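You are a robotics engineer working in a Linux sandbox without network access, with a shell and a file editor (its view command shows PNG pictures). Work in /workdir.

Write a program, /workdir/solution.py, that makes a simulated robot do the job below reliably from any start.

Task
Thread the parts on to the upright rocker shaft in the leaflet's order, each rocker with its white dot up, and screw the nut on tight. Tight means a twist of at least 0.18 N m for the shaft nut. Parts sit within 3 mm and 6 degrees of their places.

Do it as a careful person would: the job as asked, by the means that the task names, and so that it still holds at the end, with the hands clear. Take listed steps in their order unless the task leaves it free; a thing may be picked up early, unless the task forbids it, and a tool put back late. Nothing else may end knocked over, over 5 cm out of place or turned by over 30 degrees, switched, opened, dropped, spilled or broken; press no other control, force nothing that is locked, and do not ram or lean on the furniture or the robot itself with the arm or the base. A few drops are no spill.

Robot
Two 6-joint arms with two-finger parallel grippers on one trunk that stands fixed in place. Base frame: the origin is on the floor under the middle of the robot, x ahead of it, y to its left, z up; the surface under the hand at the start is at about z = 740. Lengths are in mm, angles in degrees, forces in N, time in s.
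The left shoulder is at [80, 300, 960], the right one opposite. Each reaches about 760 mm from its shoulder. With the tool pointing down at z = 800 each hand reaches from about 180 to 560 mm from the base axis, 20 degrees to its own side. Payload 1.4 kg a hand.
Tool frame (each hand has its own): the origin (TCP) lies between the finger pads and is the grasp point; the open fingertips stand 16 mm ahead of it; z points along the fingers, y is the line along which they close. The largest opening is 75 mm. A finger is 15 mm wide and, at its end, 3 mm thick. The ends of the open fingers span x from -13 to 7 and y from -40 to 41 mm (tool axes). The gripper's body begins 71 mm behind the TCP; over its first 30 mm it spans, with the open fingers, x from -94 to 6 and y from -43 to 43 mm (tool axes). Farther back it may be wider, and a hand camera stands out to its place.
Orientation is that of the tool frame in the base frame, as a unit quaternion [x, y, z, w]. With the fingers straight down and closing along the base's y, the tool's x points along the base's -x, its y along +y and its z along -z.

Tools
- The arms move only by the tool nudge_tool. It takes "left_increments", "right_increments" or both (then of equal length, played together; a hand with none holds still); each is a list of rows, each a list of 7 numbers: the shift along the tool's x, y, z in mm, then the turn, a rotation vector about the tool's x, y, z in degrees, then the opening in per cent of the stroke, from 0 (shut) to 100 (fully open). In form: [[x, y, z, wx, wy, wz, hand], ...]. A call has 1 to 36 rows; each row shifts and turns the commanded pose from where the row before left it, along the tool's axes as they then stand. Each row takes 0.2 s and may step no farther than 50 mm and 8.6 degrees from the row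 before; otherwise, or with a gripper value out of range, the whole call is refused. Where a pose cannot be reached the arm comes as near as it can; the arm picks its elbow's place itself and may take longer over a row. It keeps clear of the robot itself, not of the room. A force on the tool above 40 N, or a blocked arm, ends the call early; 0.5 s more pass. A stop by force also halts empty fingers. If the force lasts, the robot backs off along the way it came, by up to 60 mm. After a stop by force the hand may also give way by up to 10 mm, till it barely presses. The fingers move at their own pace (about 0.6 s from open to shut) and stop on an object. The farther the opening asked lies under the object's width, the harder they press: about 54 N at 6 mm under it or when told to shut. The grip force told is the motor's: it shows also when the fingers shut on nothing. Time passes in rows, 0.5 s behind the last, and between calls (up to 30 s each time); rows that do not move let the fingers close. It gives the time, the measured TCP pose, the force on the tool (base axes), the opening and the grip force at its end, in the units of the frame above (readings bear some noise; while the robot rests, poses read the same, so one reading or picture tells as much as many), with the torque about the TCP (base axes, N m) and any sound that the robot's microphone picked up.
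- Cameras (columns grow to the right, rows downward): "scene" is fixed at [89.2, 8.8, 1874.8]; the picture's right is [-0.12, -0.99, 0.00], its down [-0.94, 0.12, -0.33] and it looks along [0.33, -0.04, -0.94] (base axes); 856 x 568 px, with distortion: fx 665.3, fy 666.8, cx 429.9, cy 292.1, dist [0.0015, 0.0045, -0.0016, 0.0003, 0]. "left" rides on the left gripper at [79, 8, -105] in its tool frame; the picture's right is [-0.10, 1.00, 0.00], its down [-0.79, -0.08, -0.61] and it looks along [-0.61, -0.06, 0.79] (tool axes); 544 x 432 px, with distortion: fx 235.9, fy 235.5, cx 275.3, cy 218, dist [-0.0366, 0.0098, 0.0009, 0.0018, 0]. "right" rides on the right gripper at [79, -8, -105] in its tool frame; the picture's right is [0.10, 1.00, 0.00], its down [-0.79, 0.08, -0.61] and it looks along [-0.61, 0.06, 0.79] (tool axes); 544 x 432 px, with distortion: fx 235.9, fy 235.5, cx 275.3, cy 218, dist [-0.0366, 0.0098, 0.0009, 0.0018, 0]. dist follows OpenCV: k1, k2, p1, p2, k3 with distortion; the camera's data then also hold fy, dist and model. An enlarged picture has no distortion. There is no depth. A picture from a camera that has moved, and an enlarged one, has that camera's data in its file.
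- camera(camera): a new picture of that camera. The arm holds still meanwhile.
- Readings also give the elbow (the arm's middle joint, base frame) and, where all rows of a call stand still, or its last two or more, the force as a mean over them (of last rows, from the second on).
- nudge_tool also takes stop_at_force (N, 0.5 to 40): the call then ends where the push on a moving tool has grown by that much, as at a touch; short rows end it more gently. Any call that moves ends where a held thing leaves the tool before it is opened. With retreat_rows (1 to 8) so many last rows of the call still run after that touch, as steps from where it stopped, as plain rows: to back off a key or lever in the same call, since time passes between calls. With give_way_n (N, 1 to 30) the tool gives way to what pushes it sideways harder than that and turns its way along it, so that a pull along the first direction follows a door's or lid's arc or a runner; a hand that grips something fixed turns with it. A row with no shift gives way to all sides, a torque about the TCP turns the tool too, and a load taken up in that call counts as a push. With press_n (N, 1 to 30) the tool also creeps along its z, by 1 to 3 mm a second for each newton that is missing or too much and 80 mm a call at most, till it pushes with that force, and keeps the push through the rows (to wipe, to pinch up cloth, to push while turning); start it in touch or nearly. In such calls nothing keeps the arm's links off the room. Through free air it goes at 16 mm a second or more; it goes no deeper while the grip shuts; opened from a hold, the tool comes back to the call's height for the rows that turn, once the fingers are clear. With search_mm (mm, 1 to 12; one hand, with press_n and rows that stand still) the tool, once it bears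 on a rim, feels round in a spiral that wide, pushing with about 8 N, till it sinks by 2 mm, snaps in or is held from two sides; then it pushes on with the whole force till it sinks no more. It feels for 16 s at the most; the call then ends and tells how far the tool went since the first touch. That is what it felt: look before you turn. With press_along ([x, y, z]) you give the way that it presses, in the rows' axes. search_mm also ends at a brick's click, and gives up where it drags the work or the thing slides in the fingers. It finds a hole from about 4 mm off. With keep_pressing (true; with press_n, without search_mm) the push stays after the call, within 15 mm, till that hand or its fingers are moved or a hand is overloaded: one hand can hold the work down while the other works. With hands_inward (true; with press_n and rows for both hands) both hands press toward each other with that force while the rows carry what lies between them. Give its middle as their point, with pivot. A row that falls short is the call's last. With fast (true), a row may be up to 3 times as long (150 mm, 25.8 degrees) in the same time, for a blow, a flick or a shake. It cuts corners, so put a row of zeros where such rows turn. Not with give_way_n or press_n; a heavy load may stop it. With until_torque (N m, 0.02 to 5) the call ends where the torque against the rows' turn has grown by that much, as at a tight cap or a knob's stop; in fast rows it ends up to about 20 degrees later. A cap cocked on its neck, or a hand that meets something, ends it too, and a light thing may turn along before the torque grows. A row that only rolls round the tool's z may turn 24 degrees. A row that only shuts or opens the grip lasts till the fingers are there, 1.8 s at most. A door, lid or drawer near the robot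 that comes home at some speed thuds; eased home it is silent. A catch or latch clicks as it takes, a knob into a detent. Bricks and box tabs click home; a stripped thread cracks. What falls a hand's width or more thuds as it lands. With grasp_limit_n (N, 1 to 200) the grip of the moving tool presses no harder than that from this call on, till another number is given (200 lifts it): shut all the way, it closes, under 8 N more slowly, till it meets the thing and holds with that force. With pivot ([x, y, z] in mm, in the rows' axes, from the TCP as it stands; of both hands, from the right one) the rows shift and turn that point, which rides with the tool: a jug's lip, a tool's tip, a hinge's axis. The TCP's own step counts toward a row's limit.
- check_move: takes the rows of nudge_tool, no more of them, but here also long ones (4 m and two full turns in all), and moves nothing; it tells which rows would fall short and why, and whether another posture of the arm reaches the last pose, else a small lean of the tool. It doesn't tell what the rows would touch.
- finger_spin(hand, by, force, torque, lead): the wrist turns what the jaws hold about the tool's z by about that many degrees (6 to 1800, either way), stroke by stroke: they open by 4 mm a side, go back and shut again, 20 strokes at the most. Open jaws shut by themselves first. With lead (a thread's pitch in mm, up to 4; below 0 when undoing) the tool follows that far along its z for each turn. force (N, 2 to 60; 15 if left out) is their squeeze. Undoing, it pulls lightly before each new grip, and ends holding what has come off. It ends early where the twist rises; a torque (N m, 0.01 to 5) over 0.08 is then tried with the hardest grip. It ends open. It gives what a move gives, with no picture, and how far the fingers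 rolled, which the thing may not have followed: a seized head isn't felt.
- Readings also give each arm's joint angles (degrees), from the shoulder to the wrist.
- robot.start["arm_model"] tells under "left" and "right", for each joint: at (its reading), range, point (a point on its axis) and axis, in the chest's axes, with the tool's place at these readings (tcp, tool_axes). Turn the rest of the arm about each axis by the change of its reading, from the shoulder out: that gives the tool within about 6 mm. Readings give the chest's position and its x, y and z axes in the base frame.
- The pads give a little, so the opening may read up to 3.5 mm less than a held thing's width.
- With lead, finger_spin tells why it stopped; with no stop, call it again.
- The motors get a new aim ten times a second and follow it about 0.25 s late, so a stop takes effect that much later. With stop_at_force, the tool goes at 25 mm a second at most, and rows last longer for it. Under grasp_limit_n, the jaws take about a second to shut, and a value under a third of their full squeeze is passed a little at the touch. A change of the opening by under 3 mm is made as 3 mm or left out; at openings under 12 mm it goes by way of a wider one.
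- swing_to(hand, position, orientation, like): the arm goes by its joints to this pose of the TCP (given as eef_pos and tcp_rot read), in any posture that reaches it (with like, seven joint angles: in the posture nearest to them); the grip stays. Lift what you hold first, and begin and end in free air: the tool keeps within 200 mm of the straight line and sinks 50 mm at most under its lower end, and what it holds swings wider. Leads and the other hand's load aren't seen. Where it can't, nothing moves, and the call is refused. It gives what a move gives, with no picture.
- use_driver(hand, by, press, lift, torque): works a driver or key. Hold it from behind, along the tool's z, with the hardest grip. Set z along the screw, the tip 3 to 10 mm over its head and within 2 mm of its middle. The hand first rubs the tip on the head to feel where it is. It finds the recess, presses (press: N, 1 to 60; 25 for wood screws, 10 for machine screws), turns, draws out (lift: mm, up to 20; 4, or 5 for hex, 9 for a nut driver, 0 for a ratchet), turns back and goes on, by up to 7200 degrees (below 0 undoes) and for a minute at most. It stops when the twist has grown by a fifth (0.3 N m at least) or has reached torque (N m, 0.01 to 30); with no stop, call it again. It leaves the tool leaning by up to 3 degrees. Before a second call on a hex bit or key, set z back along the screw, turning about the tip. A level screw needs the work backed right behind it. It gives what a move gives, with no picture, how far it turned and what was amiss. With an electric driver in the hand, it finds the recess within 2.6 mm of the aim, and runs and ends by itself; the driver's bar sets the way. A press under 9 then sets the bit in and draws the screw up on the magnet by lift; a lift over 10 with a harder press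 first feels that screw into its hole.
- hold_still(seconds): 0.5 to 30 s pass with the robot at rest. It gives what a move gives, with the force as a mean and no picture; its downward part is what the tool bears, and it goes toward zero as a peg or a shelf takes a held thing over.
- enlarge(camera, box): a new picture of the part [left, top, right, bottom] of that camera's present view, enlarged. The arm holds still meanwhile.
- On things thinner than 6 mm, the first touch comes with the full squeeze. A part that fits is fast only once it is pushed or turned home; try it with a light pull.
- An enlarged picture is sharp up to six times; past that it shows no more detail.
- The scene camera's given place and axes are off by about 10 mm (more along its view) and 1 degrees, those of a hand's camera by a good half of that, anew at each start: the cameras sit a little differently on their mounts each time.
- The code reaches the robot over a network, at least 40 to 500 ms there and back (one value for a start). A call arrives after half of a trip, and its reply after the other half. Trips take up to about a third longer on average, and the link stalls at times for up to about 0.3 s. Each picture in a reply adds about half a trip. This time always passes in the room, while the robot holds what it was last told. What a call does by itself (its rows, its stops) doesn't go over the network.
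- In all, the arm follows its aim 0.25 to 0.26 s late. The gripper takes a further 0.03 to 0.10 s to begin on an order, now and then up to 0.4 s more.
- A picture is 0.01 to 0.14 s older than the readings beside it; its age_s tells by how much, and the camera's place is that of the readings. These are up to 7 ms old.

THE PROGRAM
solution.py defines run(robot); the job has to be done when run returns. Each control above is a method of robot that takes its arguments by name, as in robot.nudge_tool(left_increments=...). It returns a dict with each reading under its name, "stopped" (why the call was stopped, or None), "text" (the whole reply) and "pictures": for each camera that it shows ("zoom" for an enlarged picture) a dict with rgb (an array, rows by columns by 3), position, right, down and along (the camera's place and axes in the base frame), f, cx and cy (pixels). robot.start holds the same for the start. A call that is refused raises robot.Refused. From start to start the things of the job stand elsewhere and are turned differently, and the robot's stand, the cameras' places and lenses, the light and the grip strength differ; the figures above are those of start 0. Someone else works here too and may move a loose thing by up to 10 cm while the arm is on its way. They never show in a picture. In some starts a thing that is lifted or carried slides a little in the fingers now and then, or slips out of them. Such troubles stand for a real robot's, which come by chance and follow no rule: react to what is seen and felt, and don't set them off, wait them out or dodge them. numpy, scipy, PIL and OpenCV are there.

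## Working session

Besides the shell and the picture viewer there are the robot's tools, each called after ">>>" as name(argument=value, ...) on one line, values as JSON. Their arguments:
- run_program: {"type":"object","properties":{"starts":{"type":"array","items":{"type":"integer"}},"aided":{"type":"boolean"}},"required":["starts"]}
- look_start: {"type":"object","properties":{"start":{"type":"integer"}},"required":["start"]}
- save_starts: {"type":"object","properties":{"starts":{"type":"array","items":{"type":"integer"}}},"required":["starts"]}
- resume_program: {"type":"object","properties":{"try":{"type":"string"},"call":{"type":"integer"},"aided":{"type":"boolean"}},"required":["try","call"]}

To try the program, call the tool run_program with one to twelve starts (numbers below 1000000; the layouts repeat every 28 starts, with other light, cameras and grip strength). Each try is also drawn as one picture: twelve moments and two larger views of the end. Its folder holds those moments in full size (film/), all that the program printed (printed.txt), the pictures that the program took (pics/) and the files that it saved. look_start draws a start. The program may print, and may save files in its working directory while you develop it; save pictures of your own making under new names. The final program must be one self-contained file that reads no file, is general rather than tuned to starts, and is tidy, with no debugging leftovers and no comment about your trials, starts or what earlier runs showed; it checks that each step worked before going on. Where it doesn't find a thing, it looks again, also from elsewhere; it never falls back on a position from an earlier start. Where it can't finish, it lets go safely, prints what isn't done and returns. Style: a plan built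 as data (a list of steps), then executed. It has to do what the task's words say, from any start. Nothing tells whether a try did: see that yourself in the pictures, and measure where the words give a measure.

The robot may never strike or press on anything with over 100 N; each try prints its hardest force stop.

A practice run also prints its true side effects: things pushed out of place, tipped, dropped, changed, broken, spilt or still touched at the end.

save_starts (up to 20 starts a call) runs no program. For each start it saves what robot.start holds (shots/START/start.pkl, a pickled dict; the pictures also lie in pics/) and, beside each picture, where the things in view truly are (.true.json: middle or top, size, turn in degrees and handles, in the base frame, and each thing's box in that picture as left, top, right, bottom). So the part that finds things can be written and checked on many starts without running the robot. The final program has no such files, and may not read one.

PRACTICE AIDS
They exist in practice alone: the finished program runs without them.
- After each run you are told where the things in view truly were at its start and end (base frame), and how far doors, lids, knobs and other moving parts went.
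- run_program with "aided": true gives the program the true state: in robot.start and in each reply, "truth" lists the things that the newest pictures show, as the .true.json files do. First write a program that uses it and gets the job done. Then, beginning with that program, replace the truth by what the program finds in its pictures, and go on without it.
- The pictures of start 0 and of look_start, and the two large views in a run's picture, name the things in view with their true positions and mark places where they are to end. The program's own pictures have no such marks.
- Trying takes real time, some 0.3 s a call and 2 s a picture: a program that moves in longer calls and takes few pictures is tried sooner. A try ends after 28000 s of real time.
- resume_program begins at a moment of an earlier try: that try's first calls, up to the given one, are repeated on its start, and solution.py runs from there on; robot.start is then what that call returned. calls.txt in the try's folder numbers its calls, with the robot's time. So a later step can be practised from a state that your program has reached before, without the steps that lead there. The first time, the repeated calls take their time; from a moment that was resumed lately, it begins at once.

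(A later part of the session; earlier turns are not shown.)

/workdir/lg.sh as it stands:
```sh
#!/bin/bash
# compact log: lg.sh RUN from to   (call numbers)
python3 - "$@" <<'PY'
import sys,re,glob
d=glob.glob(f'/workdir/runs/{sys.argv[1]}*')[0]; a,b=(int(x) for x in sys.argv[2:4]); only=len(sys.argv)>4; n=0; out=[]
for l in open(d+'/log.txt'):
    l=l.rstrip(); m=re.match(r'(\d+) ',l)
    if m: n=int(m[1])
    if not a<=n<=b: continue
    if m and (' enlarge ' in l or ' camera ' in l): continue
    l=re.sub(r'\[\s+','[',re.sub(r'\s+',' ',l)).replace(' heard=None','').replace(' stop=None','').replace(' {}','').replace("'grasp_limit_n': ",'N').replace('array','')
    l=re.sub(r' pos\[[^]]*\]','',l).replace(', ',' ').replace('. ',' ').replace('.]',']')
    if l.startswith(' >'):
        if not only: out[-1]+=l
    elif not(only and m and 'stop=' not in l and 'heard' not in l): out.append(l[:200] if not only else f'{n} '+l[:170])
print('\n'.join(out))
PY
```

>>> run_program(starts=[57,62,63,64,65,69,71,73], aided=true)

```text
start 57: the program ran to its end; ended at 1561 s after 721 calls; force stops 0; side effects: none; picture: runs/031_start57/film.png
truly, at the start (base frame, mm): inlet rocker middle [328.0, -122.0, 747.0], turned 132.0 degrees; shaft pedestal middle [619.0, -9.0, 749.0], turned 156.0 degrees; exhaust rocker middle [390.0, -262.0, 747.0], turned 1.0 degrees; spacer spring middle [364.0, 125.0, 750.0], turned -72.0 degrees; inlet rocker middle [527.0, 100.0, 747.0], turned 99.0 degrees; shaft pedestal middle [402.0, -357.0, 749.0], turned -149.0 degrees; exhaust rocker middle [513.0, -189.0, 747.0], turned -13.0 degrees; spacer spring middle [414.0, -168.0, 750.0], turned 9.0 degrees; inlet rocker middle [464.0, 54.0, 747.0], turned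 90.0 degrees; shaft pedestal middle [692.0, 101.0, 749.0], turned -168.0 degrees; exhaust rocker middle [586.0, -106.0, 747.0], turned 84.0 degrees; end collar middle [355.0, 78.0, 744.0], turned -51.0 degrees; shaft nut middle [347.0, -16.0, 747.0], turned -24.0 degrees; new spacer middle [395.0, -430.0, 746.0], turned 90.0 degrees; new nozzle middle [485.0, -430.0, 767.0], turned 90.0 degrees; sooty nozzle middle [595.0, -510.0, 767.0], turned 90.0 degrees
truly, at the end (base frame, mm): inlet rocker middle [455.0, -62.0, 777.0], turned -91.0 degrees; shaft pedestal middle [446.0, -60.0, 859.0], turned -91.0 degrees; exhaust rocker middle [456.0, -64.0, 875.0], turned -90.0 degrees; spacer spring middle [455.0, -60.0, 826.0], turned -134.0 degrees; inlet rocker middle [456.0, -62.0, 843.0], turned -89.0 degrees; shaft pedestal middle [445.0, -60.0, 925.0], turned -90.0 degrees; exhaust rocker middle [456.0, -65.0, 809.0], turned -89.0 degrees; spacer spring middle [455.0, -60.0, 892.0], turned -46.0 degrees; inlet rocker middle [455.0, -62.0, 909.0], turned -90.0 degrees; shaft pedestal middle [446.0, -60.0, 793.0], turned -89.0 degrees; exhaust rocker middle [456.0, -64.0, 941.0], turned -91.0 degrees; end collar middle [455.0, -60.0, 952.0], turned -114.0 degrees; shaft nut middle [455.0, -60.0, 963.0], turned -64.0 degrees; new spacer middle [395.0, -430.0, 746.0], turned 90.0 degrees; right spares cupboard door middle [529.0, 588.0, 920.0], turned to 0.0 degrees (shut 0.0, open 105.0)
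truly, parts that move: right spares cupboard door turns from 0 (shut) to 105 (open) degrees: 0 at the start, 0 to 0 on the way, 0 at the end
[63] make room round the shaft: there is no free way for the left hand
[65] make room round the shaft: there is no free way for the left hand
[721] cpu 221

start 62: the program ran to its end; ended at 1230 s after 553 calls; force stops 0; side effects: none; picture: runs/031_start62/film.png
truly, at the start (base frame, mm): inlet rocker middle [494.0, 176.0, 747.0], turned 116.0 degrees; shaft pedestal middle [288.0, -48.0, 749.0], turned 166.0 degrees; exhaust rocker middle [287.0, 95.0, 747.0], turned 65.0 degrees; spacer spring middle [370.0, 191.0, 750.0], turned 145.0 degrees; inlet rocker middle [518.0, 50.0, 747.0], turned 46.0 degrees; shaft pedestal middle [257.0, -187.0, 749.0], turned 127.0 degrees; exhaust rocker middle [434.0, -175.0, 747.0], turned 17.0 degrees; spacer spring middle [597.0, -25.0, 750.0], turned 135.0 degrees; inlet rocker middle [311.0, 229.0, 747.0], turned -86.0 degrees; shaft pedestal middle [486.0, -102.0, 749.0], turned 163.0 degrees; exhaust rocker middle [389.0, -114.0, 747.0], turned 165.0 degrees; end collar middle [264.0, 275.0, 744.0], turned -10.0 degrees; shaft nut middle [549.0, -97.0, 747.0], turned -81.0 degrees; new nozzle middle [435.0, -330.0, 767.0], turned 90.0 degrees; new spacer middle [345.0, -330.0, 746.0], turned 90.0 degrees; rusty spacer middle [535.0, -330.0, 746.0], turned 90.0 degrees
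truly, at the end (base frame, mm): inlet rocker middle [406.0, 38.0, 909.0], turned -91.0 degrees; shaft pedestal middle [396.0, 40.0, 793.0], turned -90.0 degrees; exhaust rocker middle [406.0, 35.0, 875.0], turned -91.0 degrees; spacer spring middle [405.0, 40.0, 826.0], turned 96.0 degrees; inlet rocker middle [406.0, 38.0, 843.0], turned -90.0 degrees; shaft pedestal middle [396.0, 40.0, 859.0], turned -91.0 degrees; exhaust rocker middle [406.0, 36.0, 941.0], turned -91.0 degrees; spacer spring middle [405.0, 40.0, 892.0], turned 132.0 degrees; inlet rocker middle [406.0, 38.0, 777.0], turned -90.0 degrees; shaft pedestal middle [396.0, 40.0, 925.0], turned -91.0 degrees; exhaust rocker middle [406.0, 36.0, 809.0], turned -90.0 degrees; end collar middle [405.0, 40.0, 952.0], turned -77.0 degrees; shaft nut middle [405.0, 40.0, 963.0], turned -98.0 degrees; new spacer middle [345.0, -330.0, 746.0], turned 90.0 degrees; right spares cupboard door middle [479.0, 688.0, 920.0], turned to 0.0 degrees (shut 0.0, open 105.0); scrap tray middle [405.0, -750.0, 755.0], turned -90.0 degrees
truly, parts that move: right spares cupboard door turns from 0 (shut) to 105 (open) degrees: 0 at the start, 0 to 0 on the way, 0 at the end
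[553] cpu 115

start 63: the program ran to its end; ended at 1385 s after 667 calls; force stops 0; side effects: none; picture: runs/031_start63/film.png
truly, at the start (base frame, mm): inlet rocker middle [312.0, -110.0, 747.0], turned 91.0 degrees; shaft pedestal middle [512.0, 102.0, 749.0], turned -69.0 degrees; exhaust rocker middle [376.0, -352.0, 747.0], turned 130.0 degrees; spacer spring middle [596.0, -223.0, 750.0], turned 17.0 degrees; inlet rocker middle [308.0, 29.0, 747.0], turned -92.0 degrees; shaft pedestal middle [572.0, -134.0, 749.0], turned -34.0 degrees; exhaust rocker middle [346.0, -211.0, 747.0], turned 88.0 degrees; spacer spring middle [518.0, -358.0, 750.0], turned 145.0 degrees; inlet rocker middle [384.0, -86.0, 747.0], turned -61.0 degrees; shaft pedestal middle [491.0, 12.0, 749.0], turned 101.0 degrees; exhaust rocker middle [474.0, -244.0, 747.0], turned -26.0 degrees; end collar middle [550.0, -263.0, 744.0], turned 75.0 degrees; shaft nut middle [390.0, -425.0, 747.0], turned -96.0 degrees; new spacer middle [395.0, -480.0, 746.0], turned 90.0 degrees; new nozzle middle [485.0, -480.0, 767.0], turned 90.0 degrees; rusty spacer middle [585.0, -480.0, 746.0], turned 90.0 degrees
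truly, at the end (base frame, mm): inlet rocker middle [456.0, -113.0, 909.0], turned -90.0 degrees; shaft pedestal middle [446.0, -110.0, 859.0], turned -91.0 degrees; exhaust rocker middle [456.0, -114.0, 809.0], turned -90.0 degrees; spacer spring middle [456.0, -110.0, 892.0], turned 17.0 degrees; inlet rocker middle [455.0, -112.0, 777.0], turned -88.0 degrees; shaft pedestal middle [446.0, -110.0, 793.0], turned -88.0 degrees; exhaust rocker middle [455.0, -114.0, 941.0], turned -90.0 degrees; spacer spring middle [455.0, -110.0, 826.0], turned 155.0 degrees; inlet rocker middle [456.0, -112.0, 843.0], turned -90.0 degrees; shaft pedestal middle [446.0, -109.0, 925.0], turned -91.0 degrees; exhaust rocker middle [456.0, -114.0, 875.0], turned -90.0 degrees; end collar middle [455.0, -110.0, 952.0], turned 67.0 degrees; shaft nut middle [455.0, -110.0, 963.0], turned -71.0 degrees; new spacer middle [395.0, -480.0, 746.0], turned 90.0 degrees; right spares cupboard door middle [529.0, 538.0, 920.0], turned to 0.0 degrees (shut 0.0, open 105.0)
truly, parts that move: right spares cupboard door turns from 0 (shut) to 105 (open) degrees: 0 at the start, 0 to 0 on the way, 0 at the end
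[353] thread on a blue inlet rocker: the blue inlet rocker is not to be made out in the hand
[430] thread on a pedestal: the right hand was stopped: stopped in row 7 (right hand): the held thing left the tool; the commanded pose is now the measured one
[667] cpu 143

start 64: the program ran to its end; ended at 1285 s after 587 calls; force stops 0; side effects: none; picture: runs/031_start64/film.png
truly, at the start (base frame, mm): inlet rocker middle [261.0, 205.0, 747.0], turned 115.0 degrees; shaft pedestal middle [472.0, 262.0, 749.0], turned -10.0 degrees; exhaust rocker middle [414.0, -214.0, 747.0], turned -35.0 degrees; spacer spring middle [335.0, 227.0, 750.0], turned -108.0 degrees; inlet rocker middle [303.0, 315.0, 747.0], turned -32.0 degrees; shaft pedestal middle [556.0, -57.0, 749.0], turned 3.0 degrees; exhaust rocker middle [564.0, 59.0, 747.0], turned 118.0 degrees; spacer spring middle [298.0, 81.0, 750.0], turned 140.0 degrees; inlet rocker middle [397.0, -40.0, 747.0], turned -142.0 degrees; shaft pedestal middle [394.0, 335.0, 749.0], turned -38.0 degrees; exhaust rocker middle [506.0, 159.0, 747.0], turned 109.0 degrees; end collar middle [430.0, 201.0, 744.0], turned 180.0 degrees; shaft nut middle [293.0, -19.0, 747.0], turned 100.0 degrees; new nozzle middle [435.0, -280.0, 767.0], turned 90.0 degrees; new spacer middle [345.0, -280.0, 746.0], turned 90.0 degrees; rusty spacer middle [535.0, -280.0, 746.0], turned 90.0 degrees
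truly, at the end (base frame, mm): inlet rocker middle [406.0, 88.0, 909.0], turned -94.0 degrees; shaft pedestal middle [396.0, 91.0, 859.0], turned -93.0 degrees; exhaust rocker middle [406.0, 86.0, 809.0], turned -89.0 degrees; spacer spring middle [405.0, 90.0, 892.0], turned -124.0 degrees; inlet rocker middle [406.0, 88.0, 843.0], turned -92.0 degrees; shaft pedestal middle [396.0, 91.0, 924.0], turned -95.0 degrees; exhaust rocker middle [405.0, 86.0, 875.0], turned -94.0 degrees; spacer spring middle [405.0, 89.0, 826.0], turned 117.0 degrees; inlet rocker middle [406.0, 88.0, 777.0], turned -89.0 degrees; shaft pedestal middle [395.0, 90.0, 793.0], turned -90.0 degrees; exhaust rocker middle [406.0, 86.0, 940.0], turned -95.0 degrees; end collar middle [405.0, 90.0, 951.0], turned 107.0 degrees; shaft nut middle [405.0, 90.0, 962.0], turned 84.0 degrees; new spacer middle [345.0, -280.0, 746.0], turned 90.0 degrees; scrap tray middle [405.0, -700.0, 755.0], turned -90.0 degrees; right spares cupboard door middle [479.0, 738.0, 920.0], turned to 0.0 degrees (shut 0.0, open 105.0)
truly, parts that move: right spares cupboard door turns from 0 (shut) to 105 (open) degrees: 0 at the start, 0 to 0 on the way, 0 at the end
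[587] cpu 133

start 65: the program ran to its end; ended at 1263 s after 573 calls; force stops 0; side effects: none; picture: runs/031_start65/film.png
truly, at the start (base frame, mm): inlet rocker middle [436.0, -27.0, 747.0], turned -11.0 degrees; shaft pedestal middle [424.0, 88.0, 749.0], turned 128.0 degrees; exhaust rocker middle [302.0, -415.0, 747.0], turned -175.0 degrees; spacer spring middle [413.0, -231.0, 750.0], turned -126.0 degrees; inlet rocker middle [328.0, 109.0, 747.0], turned -30.0 degrees; shaft pedestal middle [530.0, -5.0, 749.0], turned -129.0 degrees; exhaust rocker middle [625.0, -350.0, 747.0], turned -175.0 degrees; spacer spring middle [275.0, -120.0, 750.0], turned 34.0 degrees; inlet rocker middle [433.0, -298.0, 747.0], turned 54.0 degrees; shaft pedestal middle [531.0, 105.0, 749.0], turned -73.0 degrees; exhaust rocker middle [260.0, -257.0, 747.0], turned -58.0 degrees; end collar middle [336.0, 9.0, 744.0], turned 131.0 degrees; shaft nut middle [498.0, -144.0, 747.0], turned 81.0 degrees; new nozzle middle [435.0, -480.0, 767.0], turned 90.0 degrees; new spacer middle [345.0, -480.0, 746.0], turned 90.0 degrees; rusty spacer middle [535.0, -480.0, 746.0], turned 90.0 degrees
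truly, at the end (base frame, mm): inlet rocker middle [406.0, -113.0, 777.0], turned -90.0 degrees; shaft pedestal middle [396.0, -110.0, 925.0], turned -86.0 degrees; exhaust rocker middle [406.0, -114.0, 941.0], turned -89.0 degrees; inlet rocker middle [406.0, -113.0, 843.0], turned -90.0 degrees; shaft pedestal middle [396.0, -110.0, 793.0], turned -90.0 degrees; exhaust rocker middle [406.0, -114.0, 875.0], turned -89.0 degrees; spacer spring middle [405.0, -110.0, 892.0], turned -38.0 degrees; inlet rocker middle [406.0, -112.0, 909.0], turned -90.0 degrees; shaft pedestal middle [396.0, -110.0, 859.0], turned -90.0 degrees; exhaust rocker middle [406.0, -114.0, 809.0], turned -89.0 degrees; end collar middle [405.0, -110.0, 952.0], turned 82.0 degrees; shaft nut middle [405.0, -110.0, 963.0], turned 36.0 degrees; new spacer middle [345.0, -480.0, 746.0], turned 90.0 degrees; right spares cupboard door middle [479.0, 538.0, 920.0], turned to 0.0 degrees (shut 0.0, open 105.0); new nozzle middle [435.0, -480.0, 767.0], turned 90.0 degrees
truly, parts that move: right spares cupboard door turns from 0 (shut) to 105 (open) degrees: 0 at the start, 0 to 0 on the way, 0 at the end
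[573] cpu 137

start 69: the program ran to its end; ended at 1398 s after 669 calls; force stops 0; side effects: none; picture: runs/031_start69/film.png
truly, at the start (base frame, mm): inlet rocker middle [316.0, 102.0, 747.0], turned 129.0 degrees; shaft pedestal middle [602.0, 298.0, 749.0], turned 81.0 degrees; exhaust rocker middle [400.0, -164.0, 747.0], turned -88.0 degrees; spacer spring middle [355.0, -11.0, 750.0], turned -56.0 degrees; inlet rocker middle [372.0, 235.0, 747.0], turned -57.0 degrees; shaft pedestal middle [486.0, 241.0, 749.0], turned 29.0 degrees; exhaust rocker middle [296.0, -185.0, 747.0], turned -167.0 degrees; spacer spring middle [272.0, 196.0, 750.0], turned -153.0 degrees; inlet rocker middle [583.0, 70.0, 747.0], turned -38.0 degrees; shaft pedestal middle [479.0, 317.0, 749.0], turned 105.0 degrees; exhaust rocker middle [549.0, -12.0, 747.0], turned 140.0 degrees; end collar middle [617.0, -83.0, 744.0], turned -93.0 degrees; shaft nut middle [338.0, -63.0, 747.0], turned -178.0 degrees; new nozzle middle [435.0, -280.0, 767.0], turned 90.0 degrees; new spacer middle [345.0, -280.0, 746.0], turned 90.0 degrees; rusty spacer middle [535.0, -280.0, 746.0], turned 90.0 degrees
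truly, at the end (base frame, mm): inlet rocker middle [406.0, 87.0, 909.0], turned -89.0 degrees; shaft pedestal middle [396.0, 90.0, 793.0], turned -91.0 degrees; exhaust rocker middle [406.0, 86.0, 875.0], turned -90.0 degrees; spacer spring middle [405.0, 90.0, 892.0], turned -169.0 degrees; inlet rocker middle [406.0, 87.0, 843.0], turned -90.0 degrees; shaft pedestal middle [396.0, 90.0, 925.0], turned -91.0 degrees; exhaust rocker middle [405.0, 86.0, 941.0], turned -90.0 degrees; spacer spring middle [405.0, 90.0, 826.0], turned 167.0 degrees; inlet rocker middle [406.0, 88.0, 777.0], turned -88.0 degrees; shaft pedestal middle [396.0, 90.0, 859.0], turned -90.0 degrees; exhaust rocker middle [406.0, 86.0, 809.0], turned -91.0 degrees; end collar middle [405.0, 90.0, 952.0], turned -81.0 degrees; shaft nut middle [405.0, 90.0, 963.0], turned -179.0 degrees; scrap tray middle [405.0, -700.0, 755.0], turned -90.0 degrees; new spacer middle [345.0, -280.0, 746.0], turned 90.0 degrees; right spares cupboard door middle [479.0, 738.0, 920.0], turned to 0.0 degrees (shut 0.0, open 105.0)
truly, parts that move: right spares cupboard door turns from 0 (shut) to 105 (open) degrees: 0 at the start, 0 to 0 on the way, 0 at the end
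[138] thread on a pedestal: the pedestal is not where it lay
[669] cpu 159

start 71: the program ran to its end; ended at 1424 s after 664 calls; force stops 1, the hardest at 40 N; side effects: none; picture: runs/031_start71/film.png
truly, at the start (base frame, mm): inlet rocker middle [336.0, 3.0, 747.0], turned 55.0 degrees; shaft pedestal middle [634.0, -95.0, 749.0], turned 14.0 degrees; exhaust rocker middle [534.0, -205.0, 747.0], turned 103.0 degrees; spacer spring middle [596.0, 63.0, 750.0], turned 142.0 degrees; inlet rocker middle [352.0, 112.0, 747.0], turned -141.0 degrees; shaft pedestal middle [473.0, -13.0, 749.0], turned -144.0 degrees; exhaust rocker middle [353.0, -93.0, 747.0], turned 84.0 degrees; spacer spring middle [350.0, -309.0, 750.0], turned 75.0 degrees; inlet rocker middle [443.0, 119.0, 747.0], turned 67.0 degrees; shaft pedestal middle [531.0, 68.0, 749.0], turned 14.0 degrees; exhaust rocker middle [431.0, -335.0, 747.0], turned 29.0 degrees; end collar middle [598.0, -11.0, 744.0], turned 48.0 degrees; shaft nut middle [517.0, -333.0, 747.0], turned -73.0 degrees; new spacer middle [395.0, -480.0, 746.0], turned 90.0 degrees; new nozzle middle [485.0, -480.0, 767.0], turned 90.0 degrees; rusty spacer middle [585.0, -480.0, 746.0], turned 90.0 degrees
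truly, at the end (base frame, mm): inlet rocker middle [456.0, -112.0, 909.0], turned -91.0 degrees; shaft pedestal middle [446.0, -110.0, 925.0], turned -91.0 degrees; exhaust rocker middle [456.0, -114.0, 809.0], turned -90.0 degrees; spacer spring middle [455.0, -110.0, 892.0], turned 85.0 degrees; inlet rocker middle [455.0, -112.0, 777.0], turned -88.0 degrees; shaft pedestal middle [445.0, -110.0, 793.0], turned -90.0 degrees; exhaust rocker middle [456.0, -114.0, 941.0], turned -91.0 degrees; spacer spring middle [455.0, -110.0, 826.0], turned 84.0 degrees; inlet rocker middle [456.0, -113.0, 843.0], turned -91.0 degrees; shaft pedestal middle [446.0, -110.0, 859.0], turned -90.0 degrees; exhaust rocker middle [456.0, -115.0, 875.0], turned -90.0 degrees; end collar middle [455.0, -110.0, 952.0], turned 23.0 degrees; shaft nut middle [455.0, -110.0, 963.0], turned -97.0 degrees; new spacer middle [395.0, -480.0, 746.0], turned 90.0 degrees; right spares cupboard door middle [529.0, 538.0, 920.0], turned to 0.0 degrees (shut 0.0, open 105.0)
truly, parts that move: right spares cupboard door turns from 0 (shut) to 105 (open) degrees: 0 at the start, 0 to 0 on the way, 0 at the end
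[50] thread on a blue inlet rocker: the blue inlet rocker is not where it lay
[83] thread on a blue inlet rocker: the left hand was stopped: stopped in row 2 (left hand): the force on the tool passed its limit at 40 N (the readings are from after the stop); the commanded pose is now the measured one
[375] thread on a pedestal: the pedestal lies otherwise than it did
[376] withdraw: there is no free way for the left hand
[389] thread on a pedestal: the pedestal lies otherwise than it did
[403] thread on a pedestal: the pedestal lies otherwise than it did
[664] cpu 194

start 73: the program ran to its end; ended at 1247 s after 631 calls; force stops 0; side effects: none; picture: runs/031_start73/film.png
truly, at the start (base frame, mm): inlet rocker middle [455.0, 123.0, 747.0], turned 158.0 degrees; shaft pedestal middle [312.0, 127.0, 749.0], turned -177.0 degrees; exhaust rocker middle [362.0, -245.0, 747.0], turned -97.0 degrees; spacer spring middle [670.0, 67.0, 750.0], turned -64.0 degrees; inlet rocker middle [345.0, 57.0, 747.0], turned -25.0 degrees; shaft pedestal middle [525.0, 40.0, 749.0], turned -73.0 degrees; exhaust rocker middle [443.0, -267.0, 747.0], turned 143.0 degrees; spacer spring middle [308.0, -134.0, 750.0], turned 151.0 degrees; inlet rocker middle [534.0, -186.0, 747.0], turned 6.0 degrees; shaft pedestal middle [292.0, -19.0, 749.0], turned 84.0 degrees; exhaust rocker middle [371.0, -412.0, 747.0], turned 166.0 degrees; end collar middle [565.0, -115.0, 744.0], turned 131.0 degrees; shaft nut middle [652.0, -231.0, 747.0], turned 106.0 degrees; new spacer middle [395.0, -480.0, 746.0], turned 90.0 degrees; new nozzle middle [485.0, -480.0, 767.0], turned 90.0 degrees; right spares cupboard door middle [529.0, 538.0, 920.0], turned to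 0.0 degrees (shut 0.0, open 105.0)
truly, at the end (base frame, mm): inlet rocker middle [455.0, -112.0, 843.0], turned -90.0 degrees; shaft pedestal middle [446.0, -109.0, 859.0], turned -90.0 degrees; exhaust rocker middle [456.0, -114.0, 940.0], turned -92.0 degrees; spacer spring middle [455.0, -110.0, 892.0], turned -118.0 degrees; inlet rocker middle [455.0, -112.0, 777.0], turned -89.0 degrees; shaft pedestal middle [446.0, -110.0, 793.0], turned -89.0 degrees; exhaust rocker middle [456.0, -114.0, 875.0], turned -90.0 degrees; spacer spring middle [455.0, -110.0, 826.0], turned 67.0 degrees; inlet rocker middle [455.0, -112.0, 909.0], turned -91.0 degrees; shaft pedestal middle [446.0, -109.0, 924.0], turned -92.0 degrees; exhaust rocker middle [456.0, -114.0, 809.0], turned -88.0 degrees; end collar middle [455.0, -109.0, 951.0], turned 49.0 degrees; shaft nut middle [455.0, -110.0, 962.0], turned 72.0 degrees; new spacer middle [395.0, -480.0, 746.0], turned 90.0 degrees; right spares cupboard door middle [529.0, 538.0, 920.0], turned to 0.0 degrees (shut 0.0, open 105.0)
truly, parts that move: right spares cupboard door turns from 0 (shut) to 105 (open) degrees: 0 at the start, 0 to 0 on the way, 0 at the end
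[631] cpu 134
```

```bash
cd /workdir; ./lg.sh 031_start71 44 53 | cut -c1-230; echo ...; ./lg.sh 031_start71 70 100 | cut -c1-230
```

```text
44 t91.2 right rows24 g100 o75.1 gf0.0 F[1.1 -0.1 -1.3] T[-0.01 0.0 -0.04] > park miss [-1.6 0.7 -0.6 0.1 0.2 -0.4] free 17
## STEP 3 make room round the shaft at call 44
## STEP 4 thread on a blue inlet rocker at call 45
## choice take blue inlet rocker [355 117] -140 right (164 30 16) m15.6 (12.4 74.8 74.8 60.0 0.0) cpu0.8
47 t94.5 right rows1 g64 {N200} o48.1 gf0.1 F[0.3 1.0 -1.1] T[-0.01 -0.01 0.01]
48 t102.8 right rows36 g64 o48.1 gf0.1 F[-2.0 -5.1 0.1] T[0.0 0.05 0.03]
49 t104.2 right rows4 g64 o48.1 gf0.0 F[-1.6 -5.0 -0.3] T[0.01 -0.01 0.03] > come_down miss [-0.6 -1.7 1.1 0.1 0.2 0.2] free 19
# fit d013 come_down q0.20 d [-0.8 -0.3 0.9 0.1 -0 -0.3]
## PRINT thread on a blue inlet rocker: the blue inlet rocker is not where it lay
51 t105.5 right rows1 g77 o58.0 gf0.1 F[-1.0 -4.4 0.4] T[-0.01 -0.02 0.02]
52 t114.4 right rows36 g77 o58.0 gf0.1 F[4.7 -1.8 1.0] T[-0.07 0.02 -0.06]
53 t118.6 right rows18 g77 o58.0 gf0.1 F[1.2 -2.2 1.7] T[0.04 0.02 -0.06] > park miss [-2.8 0.8 -0.1 0.1 0 -0.2] free 8
...
# fit d018 see_load q0.74 d [0.4 -0.6 1.4 -0.2 0.1 -0.3] yaw -70.5 z 989.7 tilt 0.8 true [(994.0 -71.0 1)]
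# fit d019 see_shaft q0.93 d [0.1 -0.2 2.4 -0 0.1 -0 ]
71 t145.6 left rows2 g0 o23.2 gf49.9 F[4.6 -3.6 0.8] T[0.03 0.03 0.03] > aim_at_tip miss [1.1 -0.9 3.4 -0.6 -0.6 -0 ] free 19
# fit d020 see_load q0.74 d [-0 0 0.1 -0 0 -0 ] yaw -70.8 z 977.5 tilt 1.0 true [(983.0 -71.0 1)]
# fit d021 see_shaft q0.92 d [-1.1 -1.6 1.4 -0 0.1 0 ]
73 t147.1 left rows2 g0 o23.2 gf49.9 F[5.4 -5.4 1.8] T[0.05 0.0 -0.03] > aim_at_tip miss [0.9 -1.7 1.4 -0.6 -0.2 -0 ] free 20
74 t148.1 left rows2 g0 o23.2 gf50.1 F[4.4 -4.2 1.1] T[0.05 0.02 -0.02] > aim_at_tip miss [0.4 -0.1 1 -0.1 -0.1 -0.3] free 20
75 t149.9 left rows6 g0 o23.2 gf49.6 F[3.3 -3.7 -0.3] T[-0.01 0.02 0.01] > sink miss [0.2 -0.2 0.3 -0.1 -0.1 -0 ] free 22
76 t153.5 left rows15 g0 o23.2 gf50.0 F[-2.4 2.6 -1.0] T[-0.02 -0.01 0.05] > sink miss [0.7 0.2 -0.3 -0.2 -0.2 -0 ] free 26
77 t154.8 left rows1 g0 {N6} o23.9 gf8.0 F[-3.4 3.2 -1.7] T[-0.01 -0.01 0.06]
78 t157.2 left rows9 g0 o23.9 gf7.9 F[2.7 -2.7 -0.5] T[0.05 -0.06 0.02] > lean_back miss [-0.2 -1.8 2.8 -1.1 -0.9 -0.4] free 42
79 t158.5 left rows1 g0 {N15} o23.8 gf14.2 F[1.1 -2.6 0.2] T[0.03 -0.09 0.04]
80 t160.1 left rows5 g0 o23.8 gf15.0 F[-4.5 2.7 -0.3] T[-0.05 -0.04 0.02] > swing miss [-0.2 -2.1 4.8 -0.6 -0.8 -0.6] free 48
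81 t163.7 left rows15 g0 o23.8 gf15.0 F[-0.3 0.8 1.4] T[0.03 0.0 -0.01] > sink miss [0.9 -1.1 4.4 -0.9 -1.2 -0.3] free 48
# fit d022 see_load q0.56 d [0 0.3 -0.1 -4.8 -1.6 2.9] yaw -86.1 z 782.0 tilt 3.8 true [(789.0 -88.0 4)]
# fit d023 see_shaft q0.51 d [-1.6 0 0.1 -0 0.1 0.1]
83 t165.6 left rows2 g0 o23.8 gf14.6 F[0.4 0.3 -1.0] T[-0.12 -0.08 -0.01] stop=stopped in row 2 (left hand): the force on the tool passed its limit at 40 N (the readings are from after the stop); the  > sink miss [0.7 -0.9 0.5 0.5
## PRINT thread on a blue inlet rocker: the left hand was stopped: stopped in row 2 (left hand): the force on the tool passed its limit at 40 N (the readings are from after the stop); the commanded po
84 t166.6 left rows1 g64 o47.9 gf0.0 F[0.7 -0.9 0.3] T[0.01 -0.01 -0.01]
85 t168.6 left rows7 g64 o47.9 gf0.1 F[2.2 -2.5 -1.9] T[-0.06 -0.05 0.05] > withdraw miss [0.5 -1 1.4 0.1 0.2 -0.3] free 45
86 t176.6 left rows36 g64 o47.9 gf0.1 F[1.5 -3.6 -3.3] T[0.05 -0.02 0.03]
87 t178.0 left rows4 g64 o47.9 gf0.0 F[1.1 -2.1 -1.4] T[0.03 -0.02 -0.07] > park miss [-2 -0.7 0.2 0.3 -0.1 0.3] free 19
# best d024 find_on_shaft q0.70 [458.8 -106 770.1] yaw -87.6 tilt 0.4
## stack blue inlet rocker [-0 2] truth [('inl' 777.0 -88.0 0)]
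## STEP 5 set the blue inlet rocker in its place at call 89
## STEP 6 thread on a pedestal at call 89
## choice take pedestal [482 -16] -143 right (98 30 8) m16.8 (14.9 9.2 9.2 60.0 0.0) cpu0.3
91 t180.4 right rows1 g64 {N200} o48.1 gf0.0 F[0.7 -0.5 -0.7] T[0.01 0.01 -0.01]
92 t189.3 right rows36 g64 o48.1 gf0.0 F[-0.9 -1.2 1.8] T[-0.02 0.1 0.03]
93 t191.9 right rows10 g64 o48.1 gf0.0 F[-4.6 -4.9 0.4] T[-0.05 -0.03 0.0] > come_down miss [-1.2 2.1 0.3 0.2 -0.5 0.1] free 12
# fit d025 come_down q0.87 d [-0.5 -2.1 1.7 0.1 0 0 ]
95 t194.1 right rows6 g64 o48.1 gf0.1 F[-1.2 -0.3 1.8] T[-0.04 0.02 0.0] > come_down miss [0.1 -0.8 1 -0 -0.2 0.2] free 26
# fit d026 come_down q0.90 d [-0.8 1.6 0.1 -0.1 0.1 0.1]
97 t195.7 right rows3 g64 o48.1 gf0.1 F[-2.4 -0.9 0.6] T[0.01 0.07 0.0] > come_down miss [0 -0.1 0.6 0.1 -0.2 -0 ] free 28
98 t196.9 right rows1 g0 {N200} o25.6 gf49.5 F[-2.7 -3.4 2.0] T[0.05 0.06 0.0]
99 t198.9 right rows7 g0 o25.6 gf50.1 F[1.7 1.6 -2.3] T[0.02 -0.04 -0.02] > pick miss [-2.4 1.1 -0.8 0 0.2 -0.3] free 19
100 t202.9 right rows16 g0 o25.6 gf50.4 F[2.2 2.5 0.9] T[0.02 -0.03 0.0] > mount miss [-1.1 1.5 0.1 0 -0.3 0.2] free 16
```

```bash
cd /workdir; ./lg.sh 031_start71 368 420 | grep -v "^# best\|^## stack" | cut -c1-210; echo; for s in 57 62 63 64 65 69 71 73; do echo start $s $(grep "^## stack" runs/031_start$s/log.txt | tail -2 | sed 's/.*truth//' | grep -o "'\(inl\|sha\|exh\)', [0-9.]*, [-0-9.]*" | sed 's/.*, //' | tr '\n' ' '); grep -B1 "> wring" runs/031_start$s/log.txt | grep -v "^--\|> wring" | tail -4 | sed 's/pos\[[^]]*\]//; s/heard=None//; s/the torque grew.*//' | cut -c1-200; done
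```

```text
## STEP 21 set the blue inlet rocker in its place at call 368
## STEP 22 thread on a pedestal at call 368
## lump [494 -478] None
## choice lay pedestal [636 -80] 14 left (-66 50 24) m1.0 (([356 -226]) 0) cpu3.0
371 t702.5 left rows1 g64 {N200} o47.9 gf0.1 F[0.5 0.2 0.2] T[0.06 -0.03 0.01]
372 t717.8 left rows36 g64 o47.9 gf0.0 F[-1.4 1.2 1.4] T[-0.06 0.06 -0.08]
373 t725.6 left rows36 g64 o47.9 gf0.0 F[-5.5 2.2 -0.4] T[-0.02 -0.02 0.01]
374 t733.2 left rows35 g64 o47.9 gf0.1 F[-7.5 4.6 0.2] T[-0.01 -0.04 0.05] > come_down miss [-2.1 0.3 -0.4 0.3 -0.1 0.1] free 6
# fit d114 come_down q0.79 d [11 0.5 1.8 0.1 -0.2 0 ]
## PRINT thread on a pedestal: the pedestal lies otherwise than it did
376 t734.7 left rows1 g77 o57.8 gf0.0 F[-1.9 1.2 0.3] T[0.0 0.02 0.0]
## PRINT withdraw: there is no free way for the left hand
377 t743.5 left rows1 g90 o67.9 gf0.0 F[-4.5 3.2 1.3] T[-0.03 0.01 0.02]
378 t753.6 left rows36 g90 o67.9 gf0.1 F[0.5 0.0 -2.5] T[0.05 -0.01 0.09]
379 t755.8 left rows8 g90 o67.9 gf0.0 F[0.5 -1.6 -1.8] T[0.04 -0.03 -0.01] > park miss [-0.9 0.6 6.6 0.9 0.5 -0.1] free 19
## lump [642 -102] ('pedestal' ([636 -80]) 14 0)
## choice lay pedestal [636 -80] 14 left (-66 50 24) m0.8 (([356 -226]) 0) cpu3.4
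384 t763.0 left rows1 g64 {N200} o47.9 gf0.0 F[0.9 -0.3 -1.6] T[0.03 0.0 0.05]
385 t775.3 left rows36 g64 o47.9 gf0.0 F[-5.7 1.0 -0.8] T[0.01 0.07 0.07]
386 t779.9 left rows20 g64 o47.9 gf0.1 F[-3.0 1.8 1.0] T[0.0 -0.07 0.04] > come_down miss [1.3 2.8 -0.2 0 0.3 0.2] free 6
# fit d117 come_down q0.86 d [9.4 0.8 0.9 0.1 -0.1 0 ]
388 t781.8 left rows5 g64 o47.9 gf0.1 F[-6.6 2.7 1.3] T[0.0 -0.01 0.05] > come_down miss [-2.6 0.5 -0.2 0.2 0.4 0 ] free 0
# fit d118 come_down q0.65 d [6 4 1.9 0.1 -0.4 0.4]
## PRINT thread on a pedestal: the pedestal lies otherwise than it did
390 t783.1 left rows1 g77 o57.8 gf0.0 F[-6.3 2.5 1.0] T[0.0 -0.01 0.02]
391 t785.5 left rows9 g77 o57.8 gf0.0 F[0.0 0.4 0.3] T[-0.01 -0.03 -0.02] > withdraw miss [-5.2 0.6 -17.6 0.8 1.3 0 ] free -10
392 t793.7 left rows36 g77 o57.8 gf0.1 F[-0.6 -3.3 -4.1] T[0.04 -0.03 0.07]
393 t795.3 left rows5 g77 o57.8 gf0.0 F[0.7 -1.9 -1.8] T[0.04 -0.01 0.03] > park miss [0.7 2.3 0.1 0.3 -0.4 -0 ] free 17
## lump [642 -102] ('pedestal' ([636 -80]) 14 0)
## choice lay pedestal [636 -80] 14 left (-66 50 24) m0.6 (([356 -226]) 0) cpu3.5
398 t802.9 left rows1 g64 {N200} o47.9 gf0.1 F[-0.3 -0.8 -0.4] T[0.02 0.03 0.02]
399 t816.1 left rows36 g64 o47.9 gf0.1 F[-4.2 2.7 -0.5] T[0.05 0.04 -0.02]
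400 t820.8 left rows20 g64 o47.9 gf0.1 F[-13.0 8.3 1.8] T[-0.02 -0.07 -0.02] > come_down miss [2 -2.6 8.1 -0.6 -0.6 -0.1] free 6
# fit d121 come_down q0.84 d [7.8 0.3 0.3 0.1 -0.1 -0 ]
402 t822.7 left rows5 g64 o47.9 gf0.0 F[-7.1 3.6 0.8] T[-0.02 0.01 0.06] > come_down miss [-0.9 -1.2 0.8 -0.1 0.1 0 ] free 2
# fit d122 come_down q0.74 d [5.1 3.6 0.9 0.1 -0.2 0.5]
## PRINT thread on a pedestal: the pedestal lies otherwise than it did
404 t824.1 left rows1 g77 o57.8 gf0.0 F[1.1 -0.1 0.9] T[0.0 0.04 0.06]
405 t826.5 left rows9 g77 o57.8 gf0.0 F[-0.2 0.9 -1.9] T[-0.01 -0.01 -0.01] > withdraw miss [-0.5 -1.2 -1.5 -0.1 0.1 0.1] free -6
406 t835.3 left rows36 g77 o57.8 gf0.1 F[1.7 1.2 -0.1] T[0.04 -0.01 0.07]
407 t837.1 left rows6 g77 o57.8 gf0.1 F[2.1 0.7 -1.8] T[0.04 0.03 0.02] > park miss [1.7 0.6 -1 -0.2 0 0 ] free 19
## lump [642 -102] ('pedestal' ([636 -80]) 14 0)
## choice slide pedestal [636 -80] 14 right (45 40 0) m0.5 (([558 -125]) 14) cpu4.8
412 t846.2 right rows1 g64 {N200} o47.9 gf0.0 F[0.3 0.3 -1.1] T[-0.05 0.02 0.0]
413 t854.1 right rows36 g64 o47.9 gf0.1 F[-8.8 -0.8 0.5] T[-0.01 -0.08 0.0]
414 t856.1 right rows7 g64 o47.9 gf0.0 F[-7.5 -1.5 -0.2] T[0.01 -0.07 -0.08] > come_down miss [-1.3 1.2 1.8 0.3 0.4 0.1] free 16
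# fit d125 come_down q0.90 d [-0.8 2 -0.2 0 0 0.3]
416 t857.7 right rows1 g0 o0.0 gf34.3 F[2.1 0.2 1.6] T[-0.03 -0.02 -0.01]
417 t859.5 right rows6 g0 o0.0 gf34.3 F[-4.5 -0.8 1.0] T[-0.1 0.02 -0.04] > come_down miss [-0.1 1.7 2.7 0.2 -0.2 0.1] free 19
# fit d126 come_down q0.92 d [-0.2 0.1 -0.2 0.1 0 0 ]
419 t861.2 right rows3 g0 o0.0 gf35.0 F[-0.9 -0.7 1.3] T[-0.01 0.02 -0.02] > come_down miss [-1.9 0.7 -1.8 0.2 0.1 0.2] free 20
420 t862.6 right rows4 g0 o0.0 gf34.6 F[2.8 -0.1 -1.3] T[0.04 -0.03 0.0] > come_down miss [-2.5 -1 -2.1 -0.2 0.5 -0.2] free 20

start 57 -91.0 -89.0 -88.0 -87.0 -88.0 -87.0 -85.0 -85.0 -86.0 -81.0 -91.0 -89.0 -89.0 -89.0 -91.0 -90.0 -90.0 -90.0 -91.0 -64.0
699 t1515.5 right rows17 g0 {'until_torque': 0.15}  o26.0 gf50.1 F[-2.6, -3.8, 0.0] T[0.04, 0.01, 0.0]  stop=None
705 t1529.3 right rows17 g0 {'until_torque': 0.15}  o26.0 gf50.6 F[-5.7, -7.1, 0.2] T[0.13, 0.06, 0.11]  stop=None
710 t1541.9 right rows17 g0 {'until_torque': 0.15}  o26.0 gf50.9 F[-0.5, 0.7, 1.9] T[0.09, 0.02, -0.03]  stop=stopped in row 10 (right hand): 
716 t1550.9 right rows8 g0 {}  o26.0 gf51.7 F[1.6, -0.4, 1.0] T[0.06, -0.16, 0.29]  stop=None
start 62 -89.0 -90.0 -89.0 -88.0 -88.0 -88.0 -87.0 -86.0 -86.0 -95.0 -90.0 -90.0 -90.0 -90.0 -91.0 -91.0 -91.0 -91.0 -91.0 -98.0
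531 t1180.5 left rows17 g0 {'until_torque': 0.15}  o26.2 gf50.9 F[-4.3, 1.5, 0.6] T[-0.11, -0.14, 0.07]  stop=None
536 t1194.0 left rows17 g0 {'until_torque': 0.15}  o26.2 gf50.8 F[-3.6, 1.1, 0.1] T[-0.07, 0.18, 0.06]  stop=None
540 t1206.1 left rows17 g0 {'until_torque': 0.15}  o26.2 gf51.1 F[2.5, -0.2, 2.1] T[0.09, -0.13, 0.0]  stop=stopped in row 13 (left hand): 
548 t1219.3 left rows8 g0 {}  o26.4 gf51.1 F[-0.1, -2.0, 0.1] T[-0.01, -0.04, 0.37]  stop=None
start 63 -88.0 -88.0 -89.0 -88.0 -88.0 -87.0 -86.0 -86.0 -84.0 -90.0 -88.0 -88.0 -90.0 -90.0 -91.0 -90.0 -90.0 -91.0 -90.0 -71.0
648 t1341.7 right rows17 g0 {'until_torque': 0.15}  o26.0 gf59.9 F[-2.3, -3.4, 0.3] T[0.05, -0.05, 0.04]  stop=None
653 t1354.7 right rows17 g0 {'until_torque': 0.15}  o26.0 gf59.9 F[-1.5, -3.1, 0.2] T[0.01, -0.1, 0.03]  stop=None
657 t1366.4 right rows17 g0 {'until_torque': 0.15}  o26.0 gf59.8 F[1.6, 2.6, 3.6] T[0.02, -0.04, -0.13]  stop=stopped in row 11 (right hand): 
662 t1375.1 right rows8 g0 {}  o26.1 gf56.9 F[6.9, 0.1, 1.7] T[0.12, 0.23, 0.44]  stop=None
start 64 -89.0 -89.0 -88.0 -88.0 -88.0 -88.0 -86.0 -86.0 -86.0 95.0 -89.0 -90.0 -89.0 -92.0 -93.0 -94.0 -94.0 -95.0 -95.0 84.0
567 t1250.9 left rows17 g0 {'until_torque': 0.15}  o26.2 gf50.1 F[2.1, -1.0, 2.1] T[0.11, -0.07, -0.05]  stop=stopped in row 11 (left hand): 
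572 t1260.1 left rows8 g0 {}  o26.2 gf50.5 F[2.8, -3.9, 2.1] T[-0.07, 0.04, 0.25]  stop=None
576 t1266.8 left rows4 g0 {}  o26.8 gf50.2 F[1.5, -3.7, 1.7] T[-0.06, 0.05, 0.25]  stop=None
582 t1274.4 left rows4 g0 {}  o26.3 gf49.0 F[1.9, -3.7, 0.9] T[-0.17, 0.0, 0.28]  stop=None
start 65 -90.0 -90.0 -88.0 -88.0 -87.0 -86.0 -86.0 -82.0 -84.0 13.0 -90.0 -90.0 -89.0 -90.0 -90.0 -89.0 -90.0 -86.0 -89.0 36.0
553 t1219.9 right rows17 g0 {'until_torque': 0.15}  o25.9 gf58.6 F[-1.5, -4.2, -0.3] T[0.15, 0.03, 0.07]  stop=None
558 t1232.0 right rows17 g0 {'until_torque': 0.15}  o25.9 gf57.9 F[-1.5, -3.6, -0.2] T[0.04, -0.01, 0.07]  stop=None
563 t1243.8 right rows17 g0 {'until_torque': 0.15}  o25.9 gf58.0 F[0.3, 1.0, 0.1] T[0.03, 0.12, -0.04]  stop=stopped in row 7 (right hand): 
568 t1252.5 right rows8 g0 {}  o26.7 gf57.5 F[2.9, -0.6, 1.4] T[-0.01, 0.08, 0.28]  stop=None
start 69 -88.0 -91.0 -90.0 -88.0 -87.0 -87.0 -85.0 -86.0 -85.0 162.0 -88.0 -91.0 -91.0 -90.0 -90.0 -90.0 -89.0 -91.0 -90.0 -179.0
651 t1357.5 left rows17 g0 {'until_torque': 0.15}  o26.0 gf49.8 F[-5.0, 1.0, -0.2] T[-0.03, -0.16, 0.0]  stop=None
656 t1370.5 left rows17 g0 {'until_torque': 0.15}  o26.0 gf49.8 F[-5.2, 0.1, 0.0] T[-0.04, -0.07, 0.04]  stop=None
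660 t1380.9 left rows17 g0 {'until_torque': 0.15}  o26.0 gf50.2 F[0.3, -0.1, -0.1] T[0.11, -0.04, -0.01]  stop=stopped in row 8 (left hand): 
664 t1387.6 left rows8 g0 {}  o26.5 gf49.9 F[-0.9, -3.0, 0.7] T[-0.05, 0.1, 0.34]  stop=None
start 71 -88.0 -90.0 -89.0 -88.0 -87.0 -87.0 -86.0 -86.0 -85.0 -85.0 -88.0 -90.0 -90.0 -91.0 -90.0 -90.0 -91.0 -91.0 -91.0 -97.0
644 t1378.4 right rows17 g0 {'until_torque': 0.15}  o26.1 gf50.1 F[-1.0, -2.1, 0.3] T[-0.07, 0.12, 0.06]  stop=None
649 t1391.8 right rows17 g0 {'until_torque': 0.15}  o26.1 gf49.7 F[-2.0, -3.1, 0.1] T[-0.02, 0.0, 0.03]  stop=None
654 t1405.9 right rows17 g0 {'until_torque': 0.15}  o26.1 gf49.9 F[1.4, 1.5, 2.0] T[0.2, 0.01, -0.02]  stop=stopped in row 14 (right hand): 
659 t1414.7 right rows8 g0 {}  o26.3 gf50.2 F[3.9, 0.7, 0.4] T[-0.15, -0.02, 0.34]  stop=None
start 73 -89.0 -89.0 -87.0 -87.0 -87.0 -86.0 -85.0 -86.0 -85.0 86.0 -89.0 -89.0 -88.0 -90.0 -90.0 -90.0 -91.0 -92.0 -92.0 72.0
611 t1207.8 right rows17 g0 {'until_torque': 0.15}  o26.2 gf58.8 F[-1.8, -3.9, 0.2] T[-0.06, 0.03, 0.08]  stop=None
615 t1221.3 right rows17 g0 {'until_torque': 0.15}  o26.2 gf58.2 F[0.8, 2.1, 2.0] T[0.08, 0.07, -0.04]  stop=stopped in row 11 (right hand): 
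622 t1231.2 right rows8 g0 {}  o26.9 gf59.1 F[3.8, 0.6, 1.0] T[-0.04, 0.02, 0.22]  stop=None
626 t1237.2 right rows6 g0 {}  o26.2 gf59.4 F[3.4, -0.7, 1.0] T[-0.01, -0.02, 0.3]  stop=None
```

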